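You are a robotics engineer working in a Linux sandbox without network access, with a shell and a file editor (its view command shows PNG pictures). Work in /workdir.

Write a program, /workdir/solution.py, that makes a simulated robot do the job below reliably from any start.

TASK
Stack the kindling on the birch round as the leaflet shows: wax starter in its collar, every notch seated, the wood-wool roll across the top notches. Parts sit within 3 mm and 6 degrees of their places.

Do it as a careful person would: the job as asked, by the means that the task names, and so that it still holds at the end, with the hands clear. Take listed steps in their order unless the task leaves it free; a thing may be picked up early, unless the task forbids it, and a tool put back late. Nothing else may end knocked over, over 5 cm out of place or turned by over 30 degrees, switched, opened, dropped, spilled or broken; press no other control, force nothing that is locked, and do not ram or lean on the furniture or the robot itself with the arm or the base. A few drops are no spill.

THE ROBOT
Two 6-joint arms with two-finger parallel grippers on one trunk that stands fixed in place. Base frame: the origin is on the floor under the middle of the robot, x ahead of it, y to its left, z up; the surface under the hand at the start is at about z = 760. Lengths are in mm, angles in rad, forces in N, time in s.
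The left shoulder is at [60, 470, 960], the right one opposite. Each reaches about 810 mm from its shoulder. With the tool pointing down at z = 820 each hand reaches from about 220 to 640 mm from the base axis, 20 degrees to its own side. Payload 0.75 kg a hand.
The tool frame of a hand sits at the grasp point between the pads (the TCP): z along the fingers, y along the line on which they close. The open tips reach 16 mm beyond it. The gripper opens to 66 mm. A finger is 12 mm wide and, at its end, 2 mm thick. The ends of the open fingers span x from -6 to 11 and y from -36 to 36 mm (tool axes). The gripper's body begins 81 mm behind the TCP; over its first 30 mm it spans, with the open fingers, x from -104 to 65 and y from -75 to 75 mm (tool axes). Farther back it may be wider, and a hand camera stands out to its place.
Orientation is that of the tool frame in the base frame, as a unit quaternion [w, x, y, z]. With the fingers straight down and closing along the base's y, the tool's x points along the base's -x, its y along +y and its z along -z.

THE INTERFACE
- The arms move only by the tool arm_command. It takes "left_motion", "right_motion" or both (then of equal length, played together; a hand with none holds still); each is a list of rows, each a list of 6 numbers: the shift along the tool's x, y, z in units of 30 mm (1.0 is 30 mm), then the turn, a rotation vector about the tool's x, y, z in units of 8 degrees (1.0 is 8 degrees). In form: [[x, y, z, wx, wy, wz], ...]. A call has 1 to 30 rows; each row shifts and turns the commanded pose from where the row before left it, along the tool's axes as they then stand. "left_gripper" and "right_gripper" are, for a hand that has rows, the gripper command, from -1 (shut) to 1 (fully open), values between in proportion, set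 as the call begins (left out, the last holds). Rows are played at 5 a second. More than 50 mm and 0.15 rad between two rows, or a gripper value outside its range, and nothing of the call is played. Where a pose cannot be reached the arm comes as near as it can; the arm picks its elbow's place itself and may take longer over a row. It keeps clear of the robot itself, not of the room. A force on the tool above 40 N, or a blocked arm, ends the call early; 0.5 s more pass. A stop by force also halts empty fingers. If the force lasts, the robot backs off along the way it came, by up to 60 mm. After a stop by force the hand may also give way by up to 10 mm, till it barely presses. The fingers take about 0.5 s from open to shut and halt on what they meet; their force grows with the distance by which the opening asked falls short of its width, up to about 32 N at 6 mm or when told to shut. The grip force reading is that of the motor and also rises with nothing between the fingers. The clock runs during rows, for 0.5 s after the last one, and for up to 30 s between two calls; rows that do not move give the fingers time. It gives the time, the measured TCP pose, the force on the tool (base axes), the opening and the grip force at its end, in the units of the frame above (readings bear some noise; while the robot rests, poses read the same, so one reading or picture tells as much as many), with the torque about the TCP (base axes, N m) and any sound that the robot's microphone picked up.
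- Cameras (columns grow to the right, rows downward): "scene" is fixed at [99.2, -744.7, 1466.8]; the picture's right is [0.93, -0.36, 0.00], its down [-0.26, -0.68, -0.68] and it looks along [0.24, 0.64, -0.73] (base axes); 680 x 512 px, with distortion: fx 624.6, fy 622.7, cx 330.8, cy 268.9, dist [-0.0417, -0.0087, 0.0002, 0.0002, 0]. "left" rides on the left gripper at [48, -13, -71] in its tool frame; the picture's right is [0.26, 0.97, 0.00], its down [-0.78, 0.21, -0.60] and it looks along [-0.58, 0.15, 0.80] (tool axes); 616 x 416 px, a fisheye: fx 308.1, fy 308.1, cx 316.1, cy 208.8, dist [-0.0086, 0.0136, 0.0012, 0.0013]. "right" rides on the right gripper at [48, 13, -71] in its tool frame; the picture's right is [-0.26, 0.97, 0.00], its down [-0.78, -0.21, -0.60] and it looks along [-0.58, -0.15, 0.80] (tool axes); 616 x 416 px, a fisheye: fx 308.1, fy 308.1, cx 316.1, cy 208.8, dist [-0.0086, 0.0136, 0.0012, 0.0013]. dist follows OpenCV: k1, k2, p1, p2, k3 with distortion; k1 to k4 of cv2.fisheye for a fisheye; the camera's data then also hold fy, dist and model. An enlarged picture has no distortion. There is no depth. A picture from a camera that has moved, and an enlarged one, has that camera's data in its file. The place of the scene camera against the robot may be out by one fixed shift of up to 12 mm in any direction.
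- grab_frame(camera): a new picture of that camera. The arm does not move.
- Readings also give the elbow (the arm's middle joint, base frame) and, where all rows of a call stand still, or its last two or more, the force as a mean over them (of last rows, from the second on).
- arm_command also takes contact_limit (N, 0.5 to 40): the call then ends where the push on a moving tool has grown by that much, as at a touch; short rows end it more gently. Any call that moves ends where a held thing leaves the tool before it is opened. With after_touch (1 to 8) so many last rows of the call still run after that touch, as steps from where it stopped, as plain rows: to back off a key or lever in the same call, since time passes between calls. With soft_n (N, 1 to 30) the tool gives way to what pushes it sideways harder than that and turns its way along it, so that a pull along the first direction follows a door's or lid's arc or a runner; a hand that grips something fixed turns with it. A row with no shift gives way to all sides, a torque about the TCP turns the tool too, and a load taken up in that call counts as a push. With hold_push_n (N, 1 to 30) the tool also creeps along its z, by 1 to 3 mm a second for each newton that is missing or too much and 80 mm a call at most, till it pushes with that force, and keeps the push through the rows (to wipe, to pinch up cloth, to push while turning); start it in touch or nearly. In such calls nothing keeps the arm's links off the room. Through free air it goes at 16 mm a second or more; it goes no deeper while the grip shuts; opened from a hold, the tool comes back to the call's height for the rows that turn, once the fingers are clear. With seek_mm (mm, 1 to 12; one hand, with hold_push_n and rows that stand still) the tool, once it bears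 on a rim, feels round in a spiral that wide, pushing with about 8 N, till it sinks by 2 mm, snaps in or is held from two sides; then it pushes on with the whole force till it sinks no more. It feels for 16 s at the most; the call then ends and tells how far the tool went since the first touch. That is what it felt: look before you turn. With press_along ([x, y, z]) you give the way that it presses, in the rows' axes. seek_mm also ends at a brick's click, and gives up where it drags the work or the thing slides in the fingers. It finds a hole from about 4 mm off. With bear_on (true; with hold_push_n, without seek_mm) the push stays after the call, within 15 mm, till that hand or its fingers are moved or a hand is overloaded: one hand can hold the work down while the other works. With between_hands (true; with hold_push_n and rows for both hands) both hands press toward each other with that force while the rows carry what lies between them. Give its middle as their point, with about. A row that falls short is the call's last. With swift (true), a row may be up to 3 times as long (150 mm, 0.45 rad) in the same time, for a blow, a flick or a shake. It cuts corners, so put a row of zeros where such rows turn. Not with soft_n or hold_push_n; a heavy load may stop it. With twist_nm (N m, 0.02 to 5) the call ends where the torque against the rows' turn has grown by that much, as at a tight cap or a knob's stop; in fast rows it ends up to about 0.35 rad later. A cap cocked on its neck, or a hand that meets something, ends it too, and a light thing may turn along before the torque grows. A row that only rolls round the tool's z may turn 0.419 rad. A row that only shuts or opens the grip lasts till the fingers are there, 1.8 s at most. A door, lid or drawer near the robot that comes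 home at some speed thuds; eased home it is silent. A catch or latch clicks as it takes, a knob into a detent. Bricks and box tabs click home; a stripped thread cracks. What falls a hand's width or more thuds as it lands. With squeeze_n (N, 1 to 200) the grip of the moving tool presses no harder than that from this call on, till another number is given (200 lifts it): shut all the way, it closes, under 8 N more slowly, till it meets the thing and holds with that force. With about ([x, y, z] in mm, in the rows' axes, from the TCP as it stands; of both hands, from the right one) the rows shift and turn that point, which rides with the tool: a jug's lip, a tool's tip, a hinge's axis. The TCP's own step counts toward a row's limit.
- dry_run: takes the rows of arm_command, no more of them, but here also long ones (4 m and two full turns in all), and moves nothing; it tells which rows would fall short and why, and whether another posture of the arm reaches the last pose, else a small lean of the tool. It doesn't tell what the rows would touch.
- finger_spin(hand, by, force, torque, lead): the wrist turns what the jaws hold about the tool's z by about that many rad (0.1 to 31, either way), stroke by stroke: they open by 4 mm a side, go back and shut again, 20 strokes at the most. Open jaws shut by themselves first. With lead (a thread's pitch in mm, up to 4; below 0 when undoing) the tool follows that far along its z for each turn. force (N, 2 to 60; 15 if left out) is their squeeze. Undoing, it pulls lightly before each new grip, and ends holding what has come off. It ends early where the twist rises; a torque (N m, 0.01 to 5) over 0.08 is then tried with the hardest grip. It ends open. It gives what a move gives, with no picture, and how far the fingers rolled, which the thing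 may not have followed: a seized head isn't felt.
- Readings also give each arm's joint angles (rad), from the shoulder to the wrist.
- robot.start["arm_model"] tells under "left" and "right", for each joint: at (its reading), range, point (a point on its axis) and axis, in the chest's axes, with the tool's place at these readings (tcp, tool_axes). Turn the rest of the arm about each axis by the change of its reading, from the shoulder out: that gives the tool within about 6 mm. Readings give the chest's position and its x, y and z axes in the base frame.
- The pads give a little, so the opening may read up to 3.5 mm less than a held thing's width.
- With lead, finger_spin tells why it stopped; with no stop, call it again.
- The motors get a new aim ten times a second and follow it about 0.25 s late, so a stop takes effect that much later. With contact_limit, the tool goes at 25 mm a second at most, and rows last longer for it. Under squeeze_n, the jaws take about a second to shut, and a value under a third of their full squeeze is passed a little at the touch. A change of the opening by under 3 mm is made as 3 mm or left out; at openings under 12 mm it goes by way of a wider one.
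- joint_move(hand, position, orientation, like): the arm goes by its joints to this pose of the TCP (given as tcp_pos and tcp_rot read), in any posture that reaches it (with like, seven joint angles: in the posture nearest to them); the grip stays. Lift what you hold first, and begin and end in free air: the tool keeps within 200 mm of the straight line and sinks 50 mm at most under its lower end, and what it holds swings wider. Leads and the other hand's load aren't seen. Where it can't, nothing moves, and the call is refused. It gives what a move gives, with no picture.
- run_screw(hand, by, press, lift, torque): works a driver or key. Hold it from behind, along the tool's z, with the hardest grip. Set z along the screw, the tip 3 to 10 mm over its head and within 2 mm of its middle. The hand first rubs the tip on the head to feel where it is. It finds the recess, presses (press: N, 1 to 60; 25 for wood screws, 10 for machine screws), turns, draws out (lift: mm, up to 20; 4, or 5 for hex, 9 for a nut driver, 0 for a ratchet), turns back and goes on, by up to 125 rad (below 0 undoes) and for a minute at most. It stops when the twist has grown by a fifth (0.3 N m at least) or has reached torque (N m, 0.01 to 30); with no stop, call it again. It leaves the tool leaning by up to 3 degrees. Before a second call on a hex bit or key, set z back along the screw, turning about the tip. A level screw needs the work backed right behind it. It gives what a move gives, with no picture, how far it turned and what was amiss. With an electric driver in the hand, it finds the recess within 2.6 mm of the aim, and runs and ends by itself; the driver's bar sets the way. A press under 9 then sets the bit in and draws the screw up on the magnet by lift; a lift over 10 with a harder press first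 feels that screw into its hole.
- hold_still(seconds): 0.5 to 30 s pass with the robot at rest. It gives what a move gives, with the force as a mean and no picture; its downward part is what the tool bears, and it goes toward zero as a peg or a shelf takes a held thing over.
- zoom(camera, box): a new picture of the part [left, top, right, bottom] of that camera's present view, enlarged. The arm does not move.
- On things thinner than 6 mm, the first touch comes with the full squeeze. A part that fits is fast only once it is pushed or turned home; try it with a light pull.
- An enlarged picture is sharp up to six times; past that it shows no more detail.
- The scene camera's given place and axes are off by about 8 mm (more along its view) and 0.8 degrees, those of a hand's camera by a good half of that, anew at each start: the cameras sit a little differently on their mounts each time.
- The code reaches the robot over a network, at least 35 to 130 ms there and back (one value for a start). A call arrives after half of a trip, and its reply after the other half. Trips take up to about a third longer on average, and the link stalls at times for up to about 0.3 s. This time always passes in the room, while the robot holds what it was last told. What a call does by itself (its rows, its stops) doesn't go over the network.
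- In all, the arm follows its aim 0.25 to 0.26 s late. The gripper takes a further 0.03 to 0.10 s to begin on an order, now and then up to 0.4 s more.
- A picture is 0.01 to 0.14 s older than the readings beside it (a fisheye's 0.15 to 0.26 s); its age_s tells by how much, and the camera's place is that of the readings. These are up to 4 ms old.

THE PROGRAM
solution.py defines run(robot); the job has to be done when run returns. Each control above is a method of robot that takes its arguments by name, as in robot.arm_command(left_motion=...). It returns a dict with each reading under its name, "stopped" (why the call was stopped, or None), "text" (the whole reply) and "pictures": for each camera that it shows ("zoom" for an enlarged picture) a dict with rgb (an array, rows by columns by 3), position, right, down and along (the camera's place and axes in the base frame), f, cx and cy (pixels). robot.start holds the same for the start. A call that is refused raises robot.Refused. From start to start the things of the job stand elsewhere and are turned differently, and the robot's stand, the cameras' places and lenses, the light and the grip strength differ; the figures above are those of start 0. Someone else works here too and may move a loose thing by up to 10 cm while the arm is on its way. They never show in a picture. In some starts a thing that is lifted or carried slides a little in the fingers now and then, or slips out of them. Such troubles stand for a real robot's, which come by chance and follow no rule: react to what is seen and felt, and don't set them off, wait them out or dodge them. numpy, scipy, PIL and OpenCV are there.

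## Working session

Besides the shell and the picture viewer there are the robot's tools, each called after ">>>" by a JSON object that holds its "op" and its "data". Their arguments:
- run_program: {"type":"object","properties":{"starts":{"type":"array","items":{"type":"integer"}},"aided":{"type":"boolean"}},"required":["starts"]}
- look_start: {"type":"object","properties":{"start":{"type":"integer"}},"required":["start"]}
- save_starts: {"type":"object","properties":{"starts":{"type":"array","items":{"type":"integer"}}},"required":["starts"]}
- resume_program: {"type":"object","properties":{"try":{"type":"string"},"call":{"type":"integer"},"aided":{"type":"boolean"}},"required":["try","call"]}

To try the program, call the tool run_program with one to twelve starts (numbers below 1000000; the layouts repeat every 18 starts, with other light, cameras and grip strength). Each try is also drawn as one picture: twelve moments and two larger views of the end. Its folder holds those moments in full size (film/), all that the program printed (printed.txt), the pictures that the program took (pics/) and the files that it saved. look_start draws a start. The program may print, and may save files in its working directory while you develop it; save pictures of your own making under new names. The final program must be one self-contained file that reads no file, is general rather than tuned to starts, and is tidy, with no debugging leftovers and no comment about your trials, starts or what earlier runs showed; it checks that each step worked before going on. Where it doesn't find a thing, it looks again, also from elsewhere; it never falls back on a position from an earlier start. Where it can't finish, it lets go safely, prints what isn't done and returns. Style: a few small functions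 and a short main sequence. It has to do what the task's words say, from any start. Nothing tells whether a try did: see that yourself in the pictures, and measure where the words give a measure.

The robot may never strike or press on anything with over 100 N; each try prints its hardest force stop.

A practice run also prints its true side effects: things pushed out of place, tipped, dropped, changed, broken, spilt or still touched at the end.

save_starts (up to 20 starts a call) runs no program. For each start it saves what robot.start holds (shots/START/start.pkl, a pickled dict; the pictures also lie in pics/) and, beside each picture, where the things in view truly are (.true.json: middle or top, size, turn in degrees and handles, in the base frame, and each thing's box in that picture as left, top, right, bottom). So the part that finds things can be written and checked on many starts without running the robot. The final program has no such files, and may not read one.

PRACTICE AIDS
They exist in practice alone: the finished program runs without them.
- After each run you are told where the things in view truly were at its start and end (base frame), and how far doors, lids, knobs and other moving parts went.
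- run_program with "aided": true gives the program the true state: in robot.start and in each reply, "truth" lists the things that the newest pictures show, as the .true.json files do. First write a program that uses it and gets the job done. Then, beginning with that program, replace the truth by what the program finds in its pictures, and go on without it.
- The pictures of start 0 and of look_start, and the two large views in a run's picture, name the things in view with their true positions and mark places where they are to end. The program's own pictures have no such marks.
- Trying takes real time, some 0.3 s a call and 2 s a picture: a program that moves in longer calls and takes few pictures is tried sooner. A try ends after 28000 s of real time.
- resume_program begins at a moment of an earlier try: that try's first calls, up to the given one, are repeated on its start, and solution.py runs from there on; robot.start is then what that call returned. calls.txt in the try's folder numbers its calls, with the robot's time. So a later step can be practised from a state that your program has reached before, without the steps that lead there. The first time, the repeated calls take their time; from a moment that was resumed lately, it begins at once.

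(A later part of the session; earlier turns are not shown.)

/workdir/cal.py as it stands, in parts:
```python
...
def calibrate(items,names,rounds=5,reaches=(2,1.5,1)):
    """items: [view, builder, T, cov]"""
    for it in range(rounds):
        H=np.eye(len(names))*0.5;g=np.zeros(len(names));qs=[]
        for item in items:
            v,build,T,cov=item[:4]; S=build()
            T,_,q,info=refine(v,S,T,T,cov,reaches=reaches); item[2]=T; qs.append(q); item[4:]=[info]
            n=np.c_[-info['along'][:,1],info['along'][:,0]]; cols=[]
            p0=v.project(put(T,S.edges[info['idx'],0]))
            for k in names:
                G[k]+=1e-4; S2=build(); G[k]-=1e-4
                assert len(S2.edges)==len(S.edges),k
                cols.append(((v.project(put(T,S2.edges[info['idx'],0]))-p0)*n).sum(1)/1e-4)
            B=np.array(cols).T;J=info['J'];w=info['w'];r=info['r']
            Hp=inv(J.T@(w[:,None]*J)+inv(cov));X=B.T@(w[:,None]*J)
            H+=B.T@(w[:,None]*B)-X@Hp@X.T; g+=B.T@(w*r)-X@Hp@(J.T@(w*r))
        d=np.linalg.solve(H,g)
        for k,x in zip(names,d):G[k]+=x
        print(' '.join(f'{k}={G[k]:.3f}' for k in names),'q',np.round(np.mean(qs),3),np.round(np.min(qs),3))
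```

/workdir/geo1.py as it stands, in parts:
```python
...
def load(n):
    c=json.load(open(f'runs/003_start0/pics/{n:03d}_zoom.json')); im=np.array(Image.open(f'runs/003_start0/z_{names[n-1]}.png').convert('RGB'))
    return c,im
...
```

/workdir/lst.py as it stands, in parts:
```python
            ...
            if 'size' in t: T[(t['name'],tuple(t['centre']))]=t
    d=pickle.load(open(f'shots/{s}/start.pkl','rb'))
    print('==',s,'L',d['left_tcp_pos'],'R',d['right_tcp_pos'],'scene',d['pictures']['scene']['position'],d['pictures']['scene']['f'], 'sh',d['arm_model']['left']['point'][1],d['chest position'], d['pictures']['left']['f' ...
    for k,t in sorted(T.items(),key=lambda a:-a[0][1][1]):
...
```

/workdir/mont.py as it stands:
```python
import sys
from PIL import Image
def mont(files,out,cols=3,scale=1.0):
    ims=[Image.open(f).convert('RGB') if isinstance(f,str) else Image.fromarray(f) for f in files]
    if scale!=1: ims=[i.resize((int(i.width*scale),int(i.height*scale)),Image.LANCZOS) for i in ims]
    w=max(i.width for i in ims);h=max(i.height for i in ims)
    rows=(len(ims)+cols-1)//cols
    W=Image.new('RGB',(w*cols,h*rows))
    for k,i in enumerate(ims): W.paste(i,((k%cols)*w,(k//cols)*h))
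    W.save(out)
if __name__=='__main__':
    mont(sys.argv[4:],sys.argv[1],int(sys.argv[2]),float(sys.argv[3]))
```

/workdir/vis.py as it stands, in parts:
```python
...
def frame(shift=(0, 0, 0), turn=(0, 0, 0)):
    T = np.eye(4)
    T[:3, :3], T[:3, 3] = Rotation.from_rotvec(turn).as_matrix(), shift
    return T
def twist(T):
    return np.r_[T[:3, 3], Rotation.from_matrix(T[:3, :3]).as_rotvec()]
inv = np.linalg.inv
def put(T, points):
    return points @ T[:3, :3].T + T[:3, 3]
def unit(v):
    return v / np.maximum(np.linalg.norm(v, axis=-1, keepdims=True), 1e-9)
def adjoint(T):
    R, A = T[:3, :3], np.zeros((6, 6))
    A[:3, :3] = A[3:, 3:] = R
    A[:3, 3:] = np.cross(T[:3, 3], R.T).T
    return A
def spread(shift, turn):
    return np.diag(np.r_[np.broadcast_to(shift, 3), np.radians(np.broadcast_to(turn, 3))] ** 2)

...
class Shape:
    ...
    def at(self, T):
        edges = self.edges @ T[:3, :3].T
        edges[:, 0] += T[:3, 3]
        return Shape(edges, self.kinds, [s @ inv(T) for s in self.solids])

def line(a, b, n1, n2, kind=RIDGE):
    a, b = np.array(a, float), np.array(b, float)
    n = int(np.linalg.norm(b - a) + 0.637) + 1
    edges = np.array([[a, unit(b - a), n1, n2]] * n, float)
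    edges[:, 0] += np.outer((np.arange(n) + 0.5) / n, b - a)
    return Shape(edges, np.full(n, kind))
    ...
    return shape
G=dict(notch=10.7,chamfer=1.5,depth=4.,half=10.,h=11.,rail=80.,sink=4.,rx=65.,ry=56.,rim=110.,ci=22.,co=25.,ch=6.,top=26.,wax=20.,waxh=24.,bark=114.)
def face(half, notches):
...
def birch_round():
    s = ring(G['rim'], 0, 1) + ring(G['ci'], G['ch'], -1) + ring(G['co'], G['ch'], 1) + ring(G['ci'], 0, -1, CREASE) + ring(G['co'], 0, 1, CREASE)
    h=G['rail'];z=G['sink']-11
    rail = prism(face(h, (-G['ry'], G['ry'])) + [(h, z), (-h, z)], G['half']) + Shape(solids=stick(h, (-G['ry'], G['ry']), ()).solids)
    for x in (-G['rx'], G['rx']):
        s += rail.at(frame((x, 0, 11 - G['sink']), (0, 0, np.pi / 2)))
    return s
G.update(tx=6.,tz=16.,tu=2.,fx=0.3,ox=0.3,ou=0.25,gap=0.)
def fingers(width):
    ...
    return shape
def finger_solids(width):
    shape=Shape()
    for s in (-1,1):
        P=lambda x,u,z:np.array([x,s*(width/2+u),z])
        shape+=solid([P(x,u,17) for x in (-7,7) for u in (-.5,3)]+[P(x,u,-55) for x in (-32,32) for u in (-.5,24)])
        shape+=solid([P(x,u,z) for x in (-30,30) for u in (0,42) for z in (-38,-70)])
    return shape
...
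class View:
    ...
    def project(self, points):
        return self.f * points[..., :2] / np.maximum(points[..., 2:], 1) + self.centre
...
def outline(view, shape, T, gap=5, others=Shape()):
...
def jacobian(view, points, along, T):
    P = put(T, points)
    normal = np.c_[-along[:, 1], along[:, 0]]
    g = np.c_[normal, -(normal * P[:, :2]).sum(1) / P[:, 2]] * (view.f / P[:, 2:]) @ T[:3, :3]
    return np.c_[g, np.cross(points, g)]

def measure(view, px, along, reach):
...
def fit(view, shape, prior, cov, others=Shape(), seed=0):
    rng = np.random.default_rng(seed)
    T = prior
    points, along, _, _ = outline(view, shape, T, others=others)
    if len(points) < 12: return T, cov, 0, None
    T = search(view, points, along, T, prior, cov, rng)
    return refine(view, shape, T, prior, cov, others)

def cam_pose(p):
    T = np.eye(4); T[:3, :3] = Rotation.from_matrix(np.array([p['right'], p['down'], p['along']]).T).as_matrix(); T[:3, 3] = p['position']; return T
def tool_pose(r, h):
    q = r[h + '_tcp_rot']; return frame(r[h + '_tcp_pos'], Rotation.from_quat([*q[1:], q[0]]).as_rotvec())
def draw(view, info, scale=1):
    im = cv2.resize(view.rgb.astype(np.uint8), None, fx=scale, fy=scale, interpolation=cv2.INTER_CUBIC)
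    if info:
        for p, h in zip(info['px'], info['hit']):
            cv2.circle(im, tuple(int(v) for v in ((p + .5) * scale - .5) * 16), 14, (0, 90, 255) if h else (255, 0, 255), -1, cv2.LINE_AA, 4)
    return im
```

View /workdir/pics/m1.png

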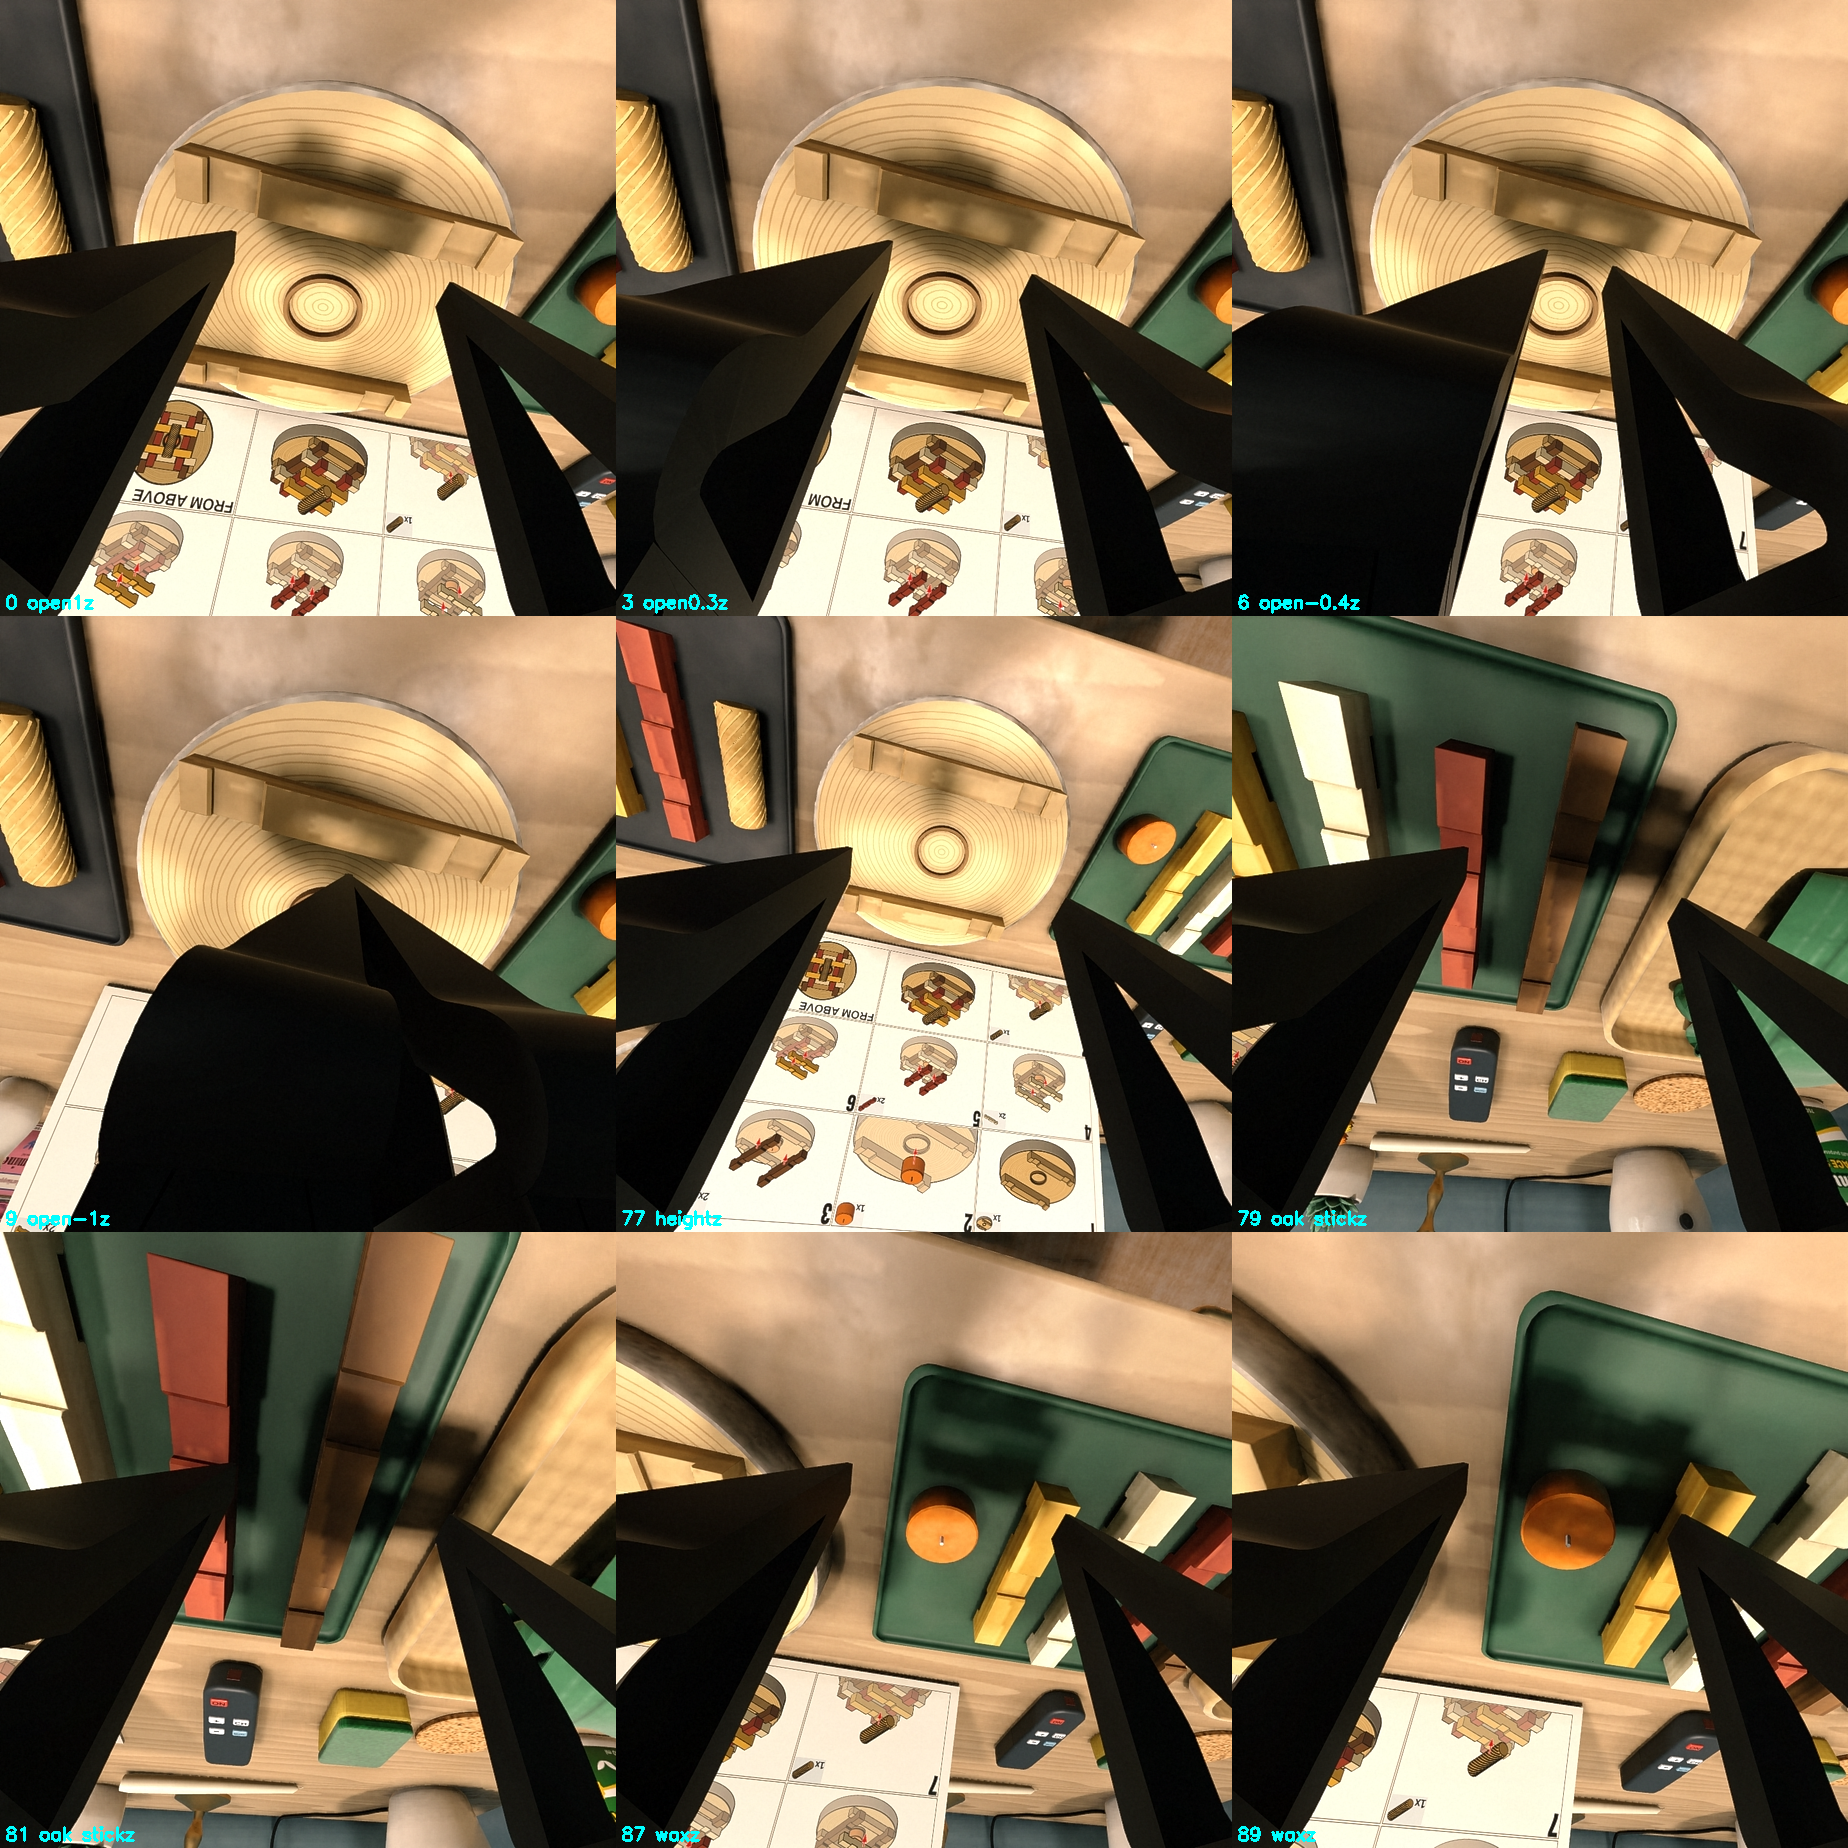

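```bash
cd /workdir && cat > cal2.py <<'E'
import pickle,vis
from vis import *
from mont import mont
np.set_printoptions(precision=3,suppress=True,linewidth=200)
def calibrate(groups,names,rounds=6,reaches=(2.5,2,1.5,1.2,1,1)):
    """groups: dict(T, cov, prior, pics=[(view,builder)]) ; one pose per group"""
    for it in range(rounds):
        reach=reaches[min(it,len(reaches)-1)]
        H=np.eye(len(names))*0.05;g=np.zeros(len(names));qs=[];keep=[]
        for gr in groups:
            T=gr['T'];Js=[];Bs=[];ws=[];rs=[];gr['info']=[]
            for v,build in gr['pics']:
                S=build(); points,along,rim,idx=outline(v,S,T)
                px=v.project(put(T,points)); r,st=measure(v,px,along,reach)
                n=np.c_[-along[:,1],along[:,0]];cols=[]
                for k in names:
                    G[k]+=1e-4; S2=build(); G[k]-=1e-4
                    assert len(S2.edges)==len(S.edges),k
                    cols.append(((v.project(put(T,S2.edges[idx,0]))-px)*n).sum(1)/1e-4)
                Bs.append(np.array(cols).T);Js.append(jacobian(v,points,along,T));rs.append(r)
                ws.append(st**2/(st**2+.02**2)/(1+(r/reach/.7)**2)); hit=(st>.012)&(abs(r)<.9);qs.append(hit.mean());gr['info'].append(dict(px=px,hit=hit,r=r))
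            B,J,w,r=map(np.concatenate,(Bs,Js,ws,rs))
            Hp=inv(J.T@(w[:,None]*J)+inv(gr['cov']));X=B.T@(w[:,None]*J);gp=J.T@(w*r)-inv(gr['cov'])@twist(inv(gr['prior'])@T)
            H+=B.T@(w[:,None]*B)-X@Hp@X.T; g+=B.T@(w*r)-X@Hp@gp; keep.append((Hp,X,gp))
        d=np.linalg.solve(H,g)
        for k,x in zip(names,d):G[k]+=x
        for gr,(Hp,X,gp) in zip(groups,keep):
            e=Hp@(gp-X.T@d); gr['T']=gr['T']@frame(e[:3],e[3:])
        if it%3==2 or it==rounds-1: print(' '.join(f'{k}={G[k]:.3f}' for k in names),'q',np.round(np.mean(qs),3),np.round(np.min(qs),3))
    print('sd',dict(zip(names,np.sqrt(np.diag(inv(H))).round(3))))
E
cat > t4.py <<'E'
from cal2 import *
G.update(tx=5.3,tz=16.,tu=1.58,fx=.148,ox=.269,ou=.279,gap=1.,iu=0.,iu2=0.,x0=0.,ws=1.)
def fingers(width):
    shape=Shape()
    for s in (-1,1):
        P=lambda x,u,z:np.array([x+G['x0'],s*(width/2*G['ws']+G['gap']+u),z])
        tx,tz,tu=G['tx'],G['tz'],G['tu']
        n=(0,0,-1);m=(0,0,1)
        pts=[P(tx+45*G['ox'],tu+45*G['ou'],tz-45),P(tx,tu,tz),P(tx,0,tz),P(-tx,0,tz),P(-tx-45*G['fx'],45*G['iu'],tz-45)]
        for (a,b),k in zip(zip(pts,pts[1:]),(48,2,11,46)):
            e=np.array([[a,unit(b-a),n,m]]*k,float);e[:,0]+=np.outer((np.arange(k)+.5)/k,b-a);shape+=Shape(e,np.zeros(k,int))
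    return shape
groups=[]
for f,idx in (('runs/006_start4/log.pkl',(0,1,3,4,6,7)),('runs/006_start0/log.pkl',(0,1,3,4,6,7)),('runs/006_start4/log.pkl',(103,107)),('runs/006_start0/log.pkl',(87,)),('runs/005_start13/log.pkl',(2,4))):
    L=pickle.load(open(f,'rb'));gr=dict(pics=[])
    for i in idx:
        tag,h,rd,r=L[i];p=r['pictures']['zoom'];v=View(p);M=inv(cam_pose(p))@tool_pose(rd,h);w=rd[h+'_grip_width']
        gr['pics'].append((v,lambda w=w:fingers(w)))
        A=adjoint(frame((48,0,-71)));cov=A@spread(4,.6)@A.T
        T,c,q,info=fit(v,fingers(w),M,cov);print(f[5:16],i,h,w,round(q,2),inv(T)[:3,3],np.degrees(twist(inv(M)@T)[3:]),inv(M)[:3,3])
        if 'T' not in gr: gr.update(T=T,cov=cov,prior=M)
    groups.append(gr)
calibrate(groups,['tx','tu','fx','ox','ou','gap','iu'],15,(5,5,5,4,4,3,3,2,2,1.5,1))
for gr in groups: print(inv(gr['T'])[:3,3],np.degrees(twist(inv(gr['prior'])@gr['T'])[3:]))
mont([draw(groups[g]['pics'][i][0],groups[g]['info'][i]) for g,i in ((0,0),(0,2),(0,4))],'pics/m1.png',3)
E
python t4.py
```

```text
006_start4/ 0 left 65.9 0.79 [ 46.306 -14.643 -68.456] [-1.475  0.526 -1.046] [ 47.612 -12.877 -71.289]
006_start4/ 1 left 65.9 0.99 [ 46.856 -13.028 -68.983] [-2.369  0.732 -1.533] [ 47.612 -12.877 -71.289]
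006_start4/ 3 left 42.9 0.85 [ 45.794 -17.05  -69.995] [-0.792  0.14  -0.053] [ 47.183 -12.62  -71.546]
006_start4/ 4 left 42.9 0.83 [ 45.727 -16.276 -70.563] [-1.102 -0.177 -0.506] [ 47.183 -12.62  -71.546]
006_start4/ 6 left 19.8 0.67 [ 46.921 -19.152 -70.994] [ 0.356  0.297 -0.073] [ 47.183 -12.763 -71.52 ]
006_start4/ 7 left 19.8 0.69 [ 48.142 -20.186 -73.135] [ 0.61   0.423 -0.046] [ 47.183 -12.763 -71.52 ]
006_start0/ 0 right 66.0 0.84 [ 45.991  11.807 -76.538] [1.319 0.673 0.217] [ 47.083  12.691 -70.843]
006_start0/ 1 right 66.0 0.91 [ 46.179  10.375 -77.213] [2.088 0.626 0.593] [ 47.083  12.691 -70.843]
006_start0/ 3 right 43.0 0.75 [ 44.93   13.264 -75.924] [ 0.67  0.37 -0.34] [ 46.958  12.775 -70.972]
006_start0/ 4 right 43.0 0.79 [ 45.523  14.055 -78.818] [ 0.754  0.141 -0.528] [ 46.958  12.775 -70.972]
006_start0/ 6 right 20.0 0.54 [ 40.701  12.12  -65.955] [ 0.37   0.155 -0.478] [ 47.217  12.976 -70.869]
006_start0/ 7 right 20.0 0.53 [ 40.007  12.782 -62.889] [-0.631  0.541 -0.719] [ 47.217  12.976 -70.869]
006_start4/ 103 right 65.9 0.96 [ 43.551   8.639 -68.091] [1.567 0.777 0.166] [ 47.684  13.268 -70.906]
006_start4/ 107 right 65.9 0.98 [ 43.51    8.65  -68.171] [1.636 0.781 0.102] [ 47.284  12.469 -71.097]
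006_start0/ 87 left 66.0 0.94 [ 46.935  -9.997 -69.617] [-1.214  0.942 -0.717] [ 47.843 -13.7   -71.304]
005_start13 2 left 65.9 0.99 [ 46.176  -8.733 -68.666] [-1.481  0.81  -1.125] [ 47.144 -13.38  -71.262]
005_start13 4 left 65.9 0.98 [ 46.046  -9.269 -68.467] [-1.138  0.838 -0.937] [ 47.558 -13.2   -71.195]
tx=5.015 tu=1.724 fx=0.349 ox=0.206 ou=0.442 gap=0.036 iu=0.098 q 0.924 0.609
tx=5.003 tu=1.770 fx=0.354 ox=0.204 ou=0.447 gap=-0.004 iu=0.100 q 0.989 0.958
tx=5.000 tu=1.784 fx=0.354 ox=0.204 ou=0.447 gap=-0.008 iu=0.100 q 0.992 0.958
tx=4.991 tu=1.826 fx=0.354 ox=0.204 ou=0.446 gap=-0.016 iu=0.100 q 0.991 0.953
tx=4.991 tu=1.831 fx=0.354 ox=0.205 ou=0.446 gap=-0.017 iu=0.100 q 0.991 0.953
sd {'tx': np.float64(0.026), 'tu': np.float64(0.087), 'fx': np.float64(0.006), 'ox': np.float64(0.005), 'ou': np.float64(0.004), 'gap': np.float64(0.025), 'iu': np.float64(0.001)}
[ 43.772 -17.58  -65.922] [ 0.091 -0.056 -0.385]
[ 42.998  13.898 -75.041] [ 0.326 -0.384 -0.194]
[ 40.554  11.068 -66.07 ] [ 0.277 -0.256 -0.41 ]
[ 44.528 -12.506 -67.281] [ 0.092  0.409 -0.14 ]
[ 43.547 -11.828 -66.2  ] [ 0.168  0.135 -0.357]
```

```bash
cd /workdir && python - <<'E'
import re
s=open('vis.py').read()
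a=s.index("G.update(tx=6.");b=s.index("def finger_solids")
s=s[:a]+'''def fingers(width):
    shape=Shape()
    for s in (-1,1):
        pts=[(x,s*(width/2+u),z) for x,u,z in ((17.6,21.9,-29),(8.4,1.8,16),(8.4,0,16),(-1.6,0,16),(-17.5,4.5,-29))]
        for a,b in zip(pts,pts[1:]): shape+=line(a,b,(0,0,-1),(0,0,1))
    return shape
'''+s[b:]
s=s.replace("    a, b = np.array(a, float), np.array(b, float)\n    n = int(np.linalg.norm(b - a) + 0.637) + 1","    a, b = np.array(a, float), np.array(b, float)\n    n = int(np.linalg.norm(b - a) + 0.637) + 1")
open('vis.py','w').write(s)
E
cat > t5.py <<'E'
from cal2 import *
groups=[]
for f,c,yaw in (('runs/006_start4/log.pkl',(388,121,790),-1),('runs/006_start0/log.pkl',(388,-73,790),-4)):
    L=pickle.load(open(f,'rb'))
    W=frame(c,(0,0,np.radians(yaw)))
    for i in [0,1,20,68,69,70,71,72,73,74,75,76,78]:
        tag,h,rd,r=L[i];p=r['pictures']['zoom']
        v=View(p);C=cam_pose(p);tool=tool_pose(rd,h)
        M=inv(C)@tool;A=adjoint(frame((48,0,-71)))
        M=fit(v,fingers(rd[h+'_grip_width']),M,A@spread(4,.6)@A.T)[0]
        v.hidden=finger_solids(rd[h+'_grip_width']).at(M)
        A=adjoint(inv(W)@tool@frame((0,0,-100)))
        T,cov,q,info=fit(v,birch_round(),inv(C)@W,A@spread(6,3)@A.T)
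        print(i,round(q,2),end='; ')
        if q>.6: groups.append(dict(T=T,prior=T,cov=spread(5,3),pics=[(v,birch_round)]))
print()
try: calibrate(groups,['rim','ci','co','ch','sink','notch','chamfer','depth','rail','half','ry'],9,(3,3,2,2,1.5,1.5,1))
except AssertionError as e: print('len',e,G)
mont([draw(groups[g]['pics'][0][0],groups[g]['info'][0]) for g in (1,4,9)],'pics/m1.png',3)
E
python t5.py
```

```text
0 0.71; 1 0.71; 20 0.71; 68 0.71; 69 0.79; 70 0.72; 71 0.74; 72 0.73; 73 0.73; 74 0.7; 75 0.72; 76 0.81; 78 0.72; 0 0.75; 1 0.72; 20 0.71; 68 0.76; 69 0.64; 70 0.77; 71 0.67; 72 0.75; 73 0.63; 74 0.73; 75 0.75; 76 0.84; 78 0.71; 
rim=110.999 ci=21.003 co=24.513 ch=4.999 sink=4.731 notch=10.896 chamfer=1.402 depth=3.952 rail=80.041 half=9.995 ry=56.118 q 0.86 0.694
rim=111.073 ci=20.988 co=24.508 ch=5.009 sink=4.704 notch=10.865 chamfer=1.462 depth=4.022 rail=80.073 half=10.001 ry=56.179 q 0.912 0.861
rim=111.011 ci=20.991 co=24.491 ch=5.079 sink=4.651 notch=10.836 chamfer=1.480 depth=4.018 rail=80.016 half=9.990 ry=56.161 q 0.915 0.855
sd {'rim': np.float64(0.023), 'ci': np.float64(0.019), 'co': np.float64(0.017), 'ch': np.float64(0.039), 'sink': np.float64(0.027), 'notch': np.float64(0.013), 'chamfer': np.float64(0.018), 'depth': np.float64(0.031), 'rail': np.float64(0.03), 'half': np.float64(0.008), 'ry': np.float64(0.021)}
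```

View /workdir/pics/m1.png

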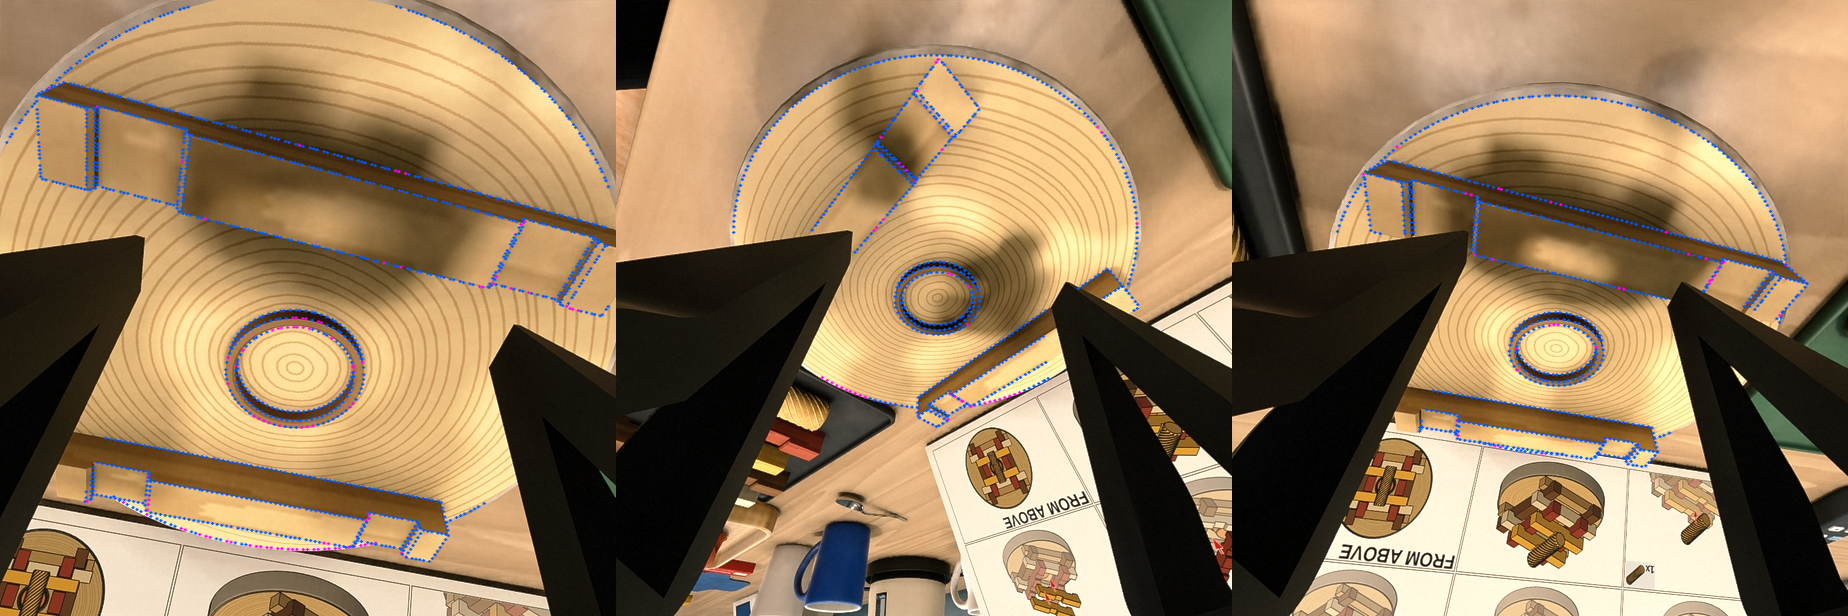

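```bash
cd /workdir && python - <<'E'
s=open('vis.py').read()
s=s.replace("notch=10.7,","notch=10.8,").replace("sink=4.,rx=65.,ry=56.,rim=110.,ci=22.,co=25.,ch=6.","sink=4.62,rx=65.,ry=56.,rim=111.,ci=21.,co=24.5,ch=5.")
open('vis.py','w').write(s)
E
cat > t6.py <<'E'
from cal2 import *
np.set_printoptions(precision=2,suppress=True,linewidth=200,floatmode='fixed')
out={}
R=birch_round()
for f,c,yaw in (('runs/006_start4/log.pkl',(388,121,790.6),-1),('runs/006_start0/log.pkl',(388,-73,790.6),-4)):
    L=pickle.load(open(f,'rb'))
    W=frame(c,(0,0,np.radians(yaw)));M=None;rec=[]
    for i in [0,3,6]+list(range(12,79)):
        tag,h,rd,r=L[i];p=r['pictures']['zoom']
        v=View(p);C=cam_pose(p);tool=tool_pose(rd,h)
        if M is None:
            A=adjoint(frame((48,0,-71)))
            M=fit(v,fingers(rd[h+'_grip_width']),inv(C)@tool,A@spread(4,.6)@A.T)[0]; print(inv(M)[:3,3])
        v.hidden=finger_solids(rd[h+'_grip_width']).at(M)
        A=adjoint(inv(W)@tool@frame((0,0,-100)))
        T,cov,q,info=fit(v,R,inv(C)@W,A@spread(6,3)@A.T)
        true=W@inv(T)@M; cmd=frame(rd['cmd'][0]);cmd[:3,:3]=rd['cmd'][1]
        rec.append(dict(i=i,tag=tag,true=true,read=tool,cmd=cmd,q=np.array(rd[h+'_joint angles']),h=h,F=rd[h+'_wrist_force']))
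        if 'start4' in f: print(i,tag[:3],'%.2f'%q,'cmd',cmd[:3,3],'read-cmd',tool[:3,3]-cmd[:3,3],np.degrees(twist(tool@inv(cmd))[3:]),'true-read',true[:3,3]-tool[:3,3],np.degrees(twist(true@inv(tool))[3:]))
    out[f]=rec
pickle.dump(out,open('hyst.pkl','wb'))
E
python t6.py
```

```text
[ 47.19 -17.64 -65.84]
0 ope 0.92 cmd [328.00 121.00 880.00] read-cmd [-1.30  2.30  0.10] [0.34 0.23 0.11] true-read [-3.88 -7.64 -1.10] [-2.16 -1.34 -1.71]
3 ope 0.94 cmd [328.00 121.00 880.00] read-cmd [-0.50  1.00 -0.10] [ 0.23 -0.11  0.11] true-read [-3.44 -7.39 -0.75] [-2.40 -1.31 -1.69]
6 ope 0.93 cmd [328.00 121.00 880.00] read-cmd [-0.50  0.60  0.00] [ 0.11 -0.11  0.11] true-read [-3.42 -7.27 -0.81] [-2.40 -1.25 -1.66]
12 ax0 0.93 cmd [330.00 121.00 870.00] read-cmd [-0.30 -1.10  3.60] [-0.11 -0.46 -0.11] true-read [-3.53 -7.66 -1.03] [-2.28 -1.24 -1.68]
13 ax0 0.91 cmd [332.00 121.00 870.00] read-cmd [-0.40  0.70  1.20] [ 0.11 -0.23 -0.11] true-read [-3.53 -7.60 -0.93] [-2.27 -1.29 -1.67]
14 ax0 0.93 cmd [334.00 121.00 870.00] read-cmd [-0.60  1.50 -0.10] [ 0.23 -0.11 -0.11] true-read [-3.62 -7.42 -0.66] [-2.29 -1.31 -1.67]
15 ax0 0.92 cmd [336.00 121.00 870.00] read-cmd [-1.20  1.50 -0.30] [ 0.23 -0.11 -0.11] true-read [-3.36 -7.61 -0.85] [-2.32 -1.34 -1.69]
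16 ax0 0.93 cmd [338.00 121.00 870.00] read-cmd [0.60 1.10 0.60] [ 0.11 -0.11 -0.23] true-read [-3.39 -7.29 -1.03] [-2.25 -1.41 -1.59]
17 ax0 0.93 cmd [336.00 121.00 870.00] read-cmd [2.70 1.00 0.60] [ 0.11 -0.11 -0.11] true-read [-3.34 -7.41 -0.91] [-2.27 -1.40 -1.68]
18 ax0 0.93 cmd [334.00 121.00 870.00] read-cmd [3.40 0.20 0.30] [ 0.11 -0.11 -0.11] true-read [-3.32 -7.49 -0.75] [-2.27 -1.38 -1.65]
19 ax0 0.93 cmd [332.00 121.00 870.00] read-cmd [ 3.60  0.60 -1.10] [ 0.34  0.00 -0.11] true-read [-3.44 -7.47 -0.89] [-2.36 -1.36 -1.63]
20 ax0 0.92 cmd [330.00 121.00 870.00] read-cmd [ 3.40  1.00 -2.80] [ 0.46  0.11 -0.11] true-read [-3.53 -7.42 -0.76] [-2.30 -1.31 -1.63]
21 ax0 0.92 cmd [328.00 121.00 870.00] read-cmd [ 2.30  1.30 -4.40] [ 0.57  0.34 -0.11] true-read [-3.55 -7.62 -0.98] [-2.19 -1.39 -1.62]
22 ax0 0.94 cmd [326.00 121.00 870.00] read-cmd [ 2.10  1.10 -5.30] [ 0.69  0.34 -0.11] true-read [-3.48 -7.64 -1.08] [-2.22 -1.31 -1.61]
23 ax0 0.94 cmd [324.00 121.00 870.00] read-cmd [ 2.90  1.80 -6.30] [ 0.80  0.46 -0.11] true-read [-3.65 -7.80 -1.01] [-2.24 -1.32 -1.62]
24 ax0 0.92 cmd [322.00 121.00 870.00] read-cmd [ 2.20  2.10 -7.20] [ 0.92  0.46 -0.11] true-read [-3.62 -7.89 -0.97] [-2.27 -1.27 -1.62]
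25 ax0 0.93 cmd [324.00 121.00 870.00] read-cmd [ 0.10  2.10 -7.10] [ 0.92  0.46 -0.11] true-read [-3.60 -7.84 -0.87] [-2.30 -1.27 -1.62]
26 ax0 0.93 cmd [326.00 121.00 870.00] read-cmd [-1.30  2.30 -6.80] [ 0.92  0.46 -0.11] true-read [-3.61 -7.82 -0.91] [-2.30 -1.31 -1.65]
27 ax0 0.93 cmd [328.00 121.00 870.00] read-cmd [-1.60  2.40 -5.90] [ 0.80  0.46 -0.11] true-read [-3.37 -7.38 -1.07] [-2.31 -1.38 -1.65]
28 ax1 0.94 cmd [328.00 123.00 870.00] read-cmd [-0.50  0.80 -5.70] [ 0.69  0.46 -0.11] true-read [-3.52 -7.40 -0.92] [-2.24 -1.42 -1.64]
29 ax1 0.93 cmd [328.00 125.00 870.00] read-cmd [ 0.30 -0.10 -5.60] [ 0.69  0.46 -0.11] true-read [-3.46 -7.77 -0.96] [-2.23 -1.44 -1.61]
30 ax1 0.93 cmd [328.00 127.00 870.00] read-cmd [ 0.40  0.10 -7.50] [ 0.92  0.46 -0.11] true-read [-3.84 -7.48 -0.95] [-2.27 -1.30 -1.61]
31 ax1 0.94 cmd [328.00 129.00 870.00] read-cmd [ 0.20 -0.50 -7.30] [ 0.92  0.46 -0.11] true-read [-3.63 -7.27 -0.94] [-2.29 -1.32 -1.62]
32 ax1 0.92 cmd [328.00 131.00 870.00] read-cmd [-0.70 -1.00 -6.90] [ 0.80  0.46 -0.11] true-read [-3.63 -7.50 -1.04] [-2.23 -1.36 -1.63]
33 ax1 0.93 cmd [328.00 129.00 870.00] read-cmd [-0.70  1.00 -6.70] [ 0.80  0.46 -0.11] true-read [-3.60 -7.42 -0.99] [-2.26 -1.36 -1.64]
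34 ax1 0.93 cmd [328.00 127.00 870.00] read-cmd [-0.70  2.90 -6.20] [ 0.80  0.34 -0.11] true-read [-3.47 -7.53 -1.14] [-2.27 -1.28 -1.62]
35 ax1 0.92 cmd [328.00 125.00 870.00] read-cmd [ 0.50  3.50 -4.00] [ 0.57  0.34 -0.11] true-read [-3.60 -7.59 -1.10] [-2.19 -1.40 -1.59]
36 ax1 0.92 cmd [328.00 123.00 870.00] read-cmd [ 1.10  3.50 -2.00] [0.34 0.23 0.00] true-read [-3.58 -7.78 -0.96] [-2.13 -1.43 -1.67]
37 ax1 0.93 cmd [328.00 121.00 870.00] read-cmd [ 1.00  3.00 -0.10] [0.23 0.00 0.00] true-read [-3.47 -7.59 -1.13] [-2.29 -1.36 -1.66]
38 ax1 0.93 cmd [328.00 119.00 870.00] read-cmd [1.90 2.00 0.70] [ 0.11 -0.11  0.00] true-read [-3.58 -7.57 -0.88] [-2.30 -1.32 -1.69]
39 ax1 0.93 cmd [328.00 117.00 870.00] read-cmd [2.20 2.80 0.50] [ 0.11 -0.11  0.00] true-read [-3.71 -7.54 -0.85] [-2.31 -1.30 -1.70]
40 ax1 0.94 cmd [328.00 115.00 870.00] read-cmd [1.60 2.70 0.20] [ 0.11 -0.11 -0.11] true-read [-3.58 -7.61 -0.93] [-2.28 -1.29 -1.60]
41 ax1 0.93 cmd [328.00 117.00 870.00] read-cmd [1.50 0.70 0.30] [ 0.11  0.00 -0.11] true-read [-3.49 -7.62 -0.95] [-2.26 -1.37 -1.61]
42 ax1 0.93 cmd [328.00 119.00 870.00] read-cmd [ 1.50 -1.20  0.00] [ 0.11 -0.11 -0.11] true-read [-3.56 -7.69 -0.97] [-2.25 -1.28 -1.60]
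43 ax1 0.94 cmd [328.00 121.00 870.00] read-cmd [ 1.10 -2.20 -1.50] [ 0.23  0.00 -0.11] true-read [-3.81 -7.45 -0.92] [-2.26 -1.29 -1.64]
44 ax2 0.94 cmd [328.00 121.00 873.00] read-cmd [ 0.60 -1.30 -4.80] [ 0.34  0.11 -0.11] true-read [-3.46 -7.60 -0.68] [-2.26 -1.31 -1.64]
45 ax2 0.94 cmd [328.00 121.00 876.00] read-cmd [-0.10 -0.10 -7.40] [ 0.69  0.34 -0.11] true-read [-3.47 -7.49 -0.97] [-2.28 -1.30 -1.64]
46 ax2 0.93 cmd [328.00 121.00 879.00] read-cmd [-0.60  1.30 -9.30] [ 0.92  0.57 -0.11] true-read [-3.71 -7.77 -0.83] [-2.28 -1.33 -1.63]
47 ax2 0.94 cmd [328.00 121.00 882.00] read-cmd [ -1.70   2.40 -10.20] [ 1.26  0.80 -0.11] true-read [-3.49 -7.63 -1.13] [-2.35 -1.34 -1.62]
48 ax2 0.92 cmd [328.00 121.00 885.00] read-cmd [ -1.60   2.60 -10.20] [ 1.26  0.80 -0.11] true-read [-3.64 -7.66 -1.09] [-2.31 -1.31 -1.61]
49 ax2 0.92 cmd [328.00 121.00 882.00] read-cmd [-0.90  1.70 -6.80] [ 1.03  0.57 -0.11] true-read [-3.71 -7.52 -0.98] [-2.31 -1.25 -1.61]
50 ax2 0.94 cmd [328.00 121.00 879.00] read-cmd [-0.10  0.90 -3.70] [ 0.69  0.46 -0.11] true-read [-3.70 -7.71 -0.89] [-2.27 -1.39 -1.60]
51 ax2 0.93 cmd [328.00 121.00 876.00] read-cmd [ 0.90 -0.60 -0.70] [ 0.23  0.00 -0.11] true-read [-3.43 -7.82 -0.96] [-2.31 -1.32 -1.62]
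52 ax2 0.92 cmd [328.00 121.00 873.00] read-cmd [ 1.40 -1.00  1.90] [ 0.00 -0.11 -0.11] true-read [-3.46 -7.71 -1.10] [-2.28 -1.36 -1.63]
53 ax2 0.92 cmd [328.00 121.00 870.00] read-cmd [ 2.10 -2.00  4.20] [-0.34 -0.34 -0.11] true-read [-3.50 -7.53 -0.75] [-2.19 -1.34 -1.62]
54 ax2 0.93 cmd [328.00 121.00 867.00] read-cmd [ 2.10 -2.00  5.00] [-0.34 -0.46 -0.11] true-read [-3.37 -7.61 -0.78] [-2.27 -1.26 -1.63]
55 ax2 0.92 cmd [328.00 121.00 864.00] read-cmd [ 2.30 -2.20  5.20] [-0.34 -0.34 -0.11] true-read [-3.45 -7.57 -0.75] [-2.30 -1.43 -1.62]
56 ax2 0.94 cmd [328.00 121.00 861.00] read-cmd [ 2.50 -2.20  4.90] [-0.34 -0.46 -0.11] true-read [-3.66 -7.51 -0.80] [-2.25 -1.27 -1.63]
57 ax2 0.94 cmd [328.00 121.00 864.00] read-cmd [ 2.30 -1.90  1.50] [-0.34 -0.23 -0.11] true-read [-3.62 -7.54 -0.72] [-2.21 -1.46 -1.62]
58 ax2 0.92 cmd [328.00 121.00 867.00] read-cmd [ 1.50 -0.90 -1.50] [ 0.11 -0.11 -0.11] true-read [-3.67 -7.35 -0.91] [-2.33 -1.32 -1.61]
59 ax2 0.93 cmd [328.00 121.00 870.00] read-cmd [ 0.00  1.20 -4.30] [ 0.57  0.34 -0.11] true-read [-3.57 -7.52 -1.04] [-2.25 -1.35 -1.60]
60 yaw 0.93 cmd [328.00 121.00 870.00] read-cmd [ 0.10  1.80 -4.00] [ 0.80  0.35 -0.31] true-read [-3.55 -7.60 -1.05] [-2.31 -1.35 -1.64]
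61 yaw 0.92 cmd [328.00 121.00 870.00] read-cmd [ 0.50  1.90 -3.70] [ 0.80  0.24 -0.28] true-read [-3.59 -7.57 -1.14] [-2.30 -1.36 -1.74]
62 yaw 0.93 cmd [328.00 121.00 870.00] read-cmd [ 0.50  1.70 -3.60] [ 0.80  0.25 -0.36] true-read [-3.58 -7.52 -1.04] [-2.35 -1.37 -1.57]
63 yaw 0.92 cmd [328.00 121.00 870.00] read-cmd [ 0.70  1.60 -3.50] [0.80 0.13 0.64] true-read [-3.55 -7.38 -0.98] [-2.34 -1.33 -1.70]
64 yaw 0.93 cmd [328.00 121.00 870.00] read-cmd [ 0.50  1.30 -3.30] [0.69 0.12 0.60] true-read [-3.49 -7.42 -1.02] [-2.26 -1.29 -1.67]
65 yaw 0.92 cmd [328.00 121.00 870.00] read-cmd [ 0.50  1.10 -3.20] [0.57 0.23 0.11] true-read [-3.72 -7.60 -0.98] [-2.21 -1.33 -1.68]
66 yaw 0.92 cmd [328.00 121.00 870.00] read-cmd [ 0.90  1.30 -3.00] [0.69 0.11 0.31] true-read [-3.70 -7.64 -1.00] [-2.28 -1.32 -1.65]
67 yaw 0.91 cmd [328.00 121.00 870.00] read-cmd [ 0.90  1.10 -2.90] [0.57 0.10 0.28] true-read [-3.71 -7.59 -0.96] [-2.19 -1.32 -1.64]
68 tur 0.92 cmd [336.04 151.00 880.00] read-cmd [-0.04 -0.30 -5.80] [0.78 0.26 0.34] true-read [-3.52 -7.54 -0.61] [-1.89 -1.42 -1.68]
69 tur 0.92 cmd [358.00 172.96 880.00] read-cmd [ 0.60 -0.66 -6.10] [0.74 0.37 0.10] true-read [-3.33 -6.75 -0.47] [-1.42 -1.62 -1.61]
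70 tur 0.93 cmd [388.00 181.00 880.00] read-cmd [-1.40  1.50  1.10] [-0.00 -0.16 -0.00] true-read [-2.64 -6.26 -0.41] [-1.26 -1.98 -1.59]
71 tur 0.95 cmd [418.00 172.96 880.00] read-cmd [-2.50 -0.06  0.80] [ 0.31 -0.08  0.26] true-read [-2.92 -5.98 -0.52] [-1.26 -2.43 -1.63]
72 tur 0.90 cmd [336.04  91.00 880.00] read-cmd [1.06 1.60 0.20] [ 0.36 -0.02  0.02] true-read [-3.27 -7.66 -1.10] [-2.49 -1.28 -1.66]
73 tur 0.96 cmd [358.00  69.04 880.00] read-cmd [-1.00  0.36  0.10] [ 0.31 -0.08 -0.41] true-read [-2.77 -7.63 -1.00] [-2.73 -1.49 -1.55]
74 hei 0.95 cmd [328.00 121.00 850.00] read-cmd [-1.30 -0.40 -6.40] [0.92 0.34 0.23] true-read [-3.63 -7.63 -0.90] [-2.27 -1.41 -1.66]
75 hei 0.91 cmd [328.00 121.00 900.00] read-cmd [ -3.00   2.90 -10.30] [1.26 0.46 0.23] true-read [-3.67 -8.07 -1.30] [-2.22 -1.22 -1.74]
76 hei 0.88 cmd [328.00 121.00 950.00] read-cmd [ -1.50   1.70 -10.50] [1.26 0.34 0.23] true-read [-3.53 -7.78 -1.03] [-2.38 -1.07 -1.84]
77 hei 0.89 cmd [ 328.00  121.00 1000.00] read-cmd [ -0.60   1.50 -11.10] [1.38 0.46 0.34] true-read [-2.86 -6.97 -0.71] [-2.69 -0.90 -1.98]
78 lea 0.92 cmd [298.00 121.00 900.00] read-cmd [ 0.50 -0.50  2.20] [0.34 0.08 0.06] true-read [-7.90 -9.57 -0.88] [-1.76 -0.22 -2.64]
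[ 46.41  13.89 -74.90]
```

```bash
cd /workdir && cat > t7.py <<'E'
from cal2 import *
np.set_printoptions(precision=1,suppress=True,linewidth=200,floatmode='fixed')
out=pickle.load(open('hyst.pkl','rb'))
for f,s in (('runs/006_start4/log.pkl',4),('runs/006_start0/log.pkl',0)):
    st=pickle.load(open(f'shots/{s}/start.pkl','rb'));rec=out[f];h=rec[0]['h'];m=st['arm_model'][h]
    if s==4: print(m)
    J=m['joints'] if 'joints' in m else None
    chest=np.eye(4);chest[:3,:3]=np.array(st['chest axes']).T;chest[:3,3]=st['chest position']
    def fk(q):
        T=chest.copy();cols=[]
        for j,a in zip(J,q):
            ax=np.array(j['axis']);p=np.array(j['point'])
            cols.append((put(T,p),T[:3,:3]@ax))
            T=T@frame(p)@frame(turn=ax*(a-j['at']))@frame(-p)
        E=np.eye(4);E[:3,:3]=np.array(m['tool_axes']).T;E[:3,3]=m['tcp'];T=T@E
        return T,np.array([np.r_[np.cross(a,T[:3,3]-p),a] for p,a in cols]).T
    import matplotlib;matplotlib.use('Agg');import matplotlib.pyplot as plt
    Q=[];QC=[]
    for r in rec:
        T,Jc=fk(r['q']);Jc=np.delete(Jc,2,1)
        e=np.r_[r['cmd'][:3,3]-r['read'][:3,3],twist(r['cmd']@inv(r['read']))[3:]]
        dq=np.linalg.solve(Jc,e);Q.append(np.delete(r['q'],2));QC.append(Q[-1]+dq)
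        if r['i'] in (0,40,70,77,78):print(r['i'],T[:3,3]-r['read'][:3,3],np.degrees(twist(T@inv(r['read']))[3:]))
    Q=np.array(Q)*1e3;QC=np.array(QC)*1e3
    fig,ax=plt.subplots(2,3,figsize=(16,8))
    for k,a in enumerate(ax.flat): a.plot(QC[:59,k]-QC[3,k],'.-');a.plot(Q[:59,k]-QC[3,k],'.-');a.plot(Q[:59,k]-QC[:59,k],'k-');a.grid();a.set_ylim(-50,50)
    plt.tight_layout();plt.savefig(f'pics/h{s}.png',dpi=80)
mont(['pics/h4.png','pics/h0.png'],'pics/m1.png',1)
E
python t7.py
```

```text
{'at': [0.57753, -0.05166, 0.0, 1.68773, 0.00035, 1.5214, 0.57491], 'range': [[-3.05433, 3.05433], [-1.81514, 1.22173], [0.0, 0.0], [0.03491, 3.10669], [-3.05433, 3.05433], [-1.8326, 2.19911], [-3.05433, 3.05433]], 'point': [[60.0, 470.0, -48.0], [60.0, 470.0, 0.0], [60.0, 470.0, 0.0], [96.8, 446.0, 302.7], [264.0, 337.0, 289.6], [347.6, 282.5, 283.1], [346.2, 283.4, 178.4]], 'axis': [[0.0, 0.0, -1.0], [0.546, 0.8378, 0.0], [0.0, 0.0, 0.0], [0.546, 0.8378, 0.0], [-0.836, 0.5448, 0.0653], [0.546, 0.8378, -0.0003], [0.0135, -0.0084, 0.9999]], 'slides': [False, False, False, False, False, False, False], 'tcp': [345.0, 284.2, 83.4], 'tool_axes': [[-0.9999, 0.0017, 0.0127], [0.0018, 1.0, 0.0084], [-0.0127, 0.0084, -0.9999]]}Traceback (most recent call last):
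  File "/workdir/t7.py", line 17, in <module>
    import matplotlib;matplotlib.use('Agg');import matplotlib.pyplot as plt
    ^^^^^^^^^^^^^^^^^
ModuleNotFoundError: No module named 'matplotlib'
```

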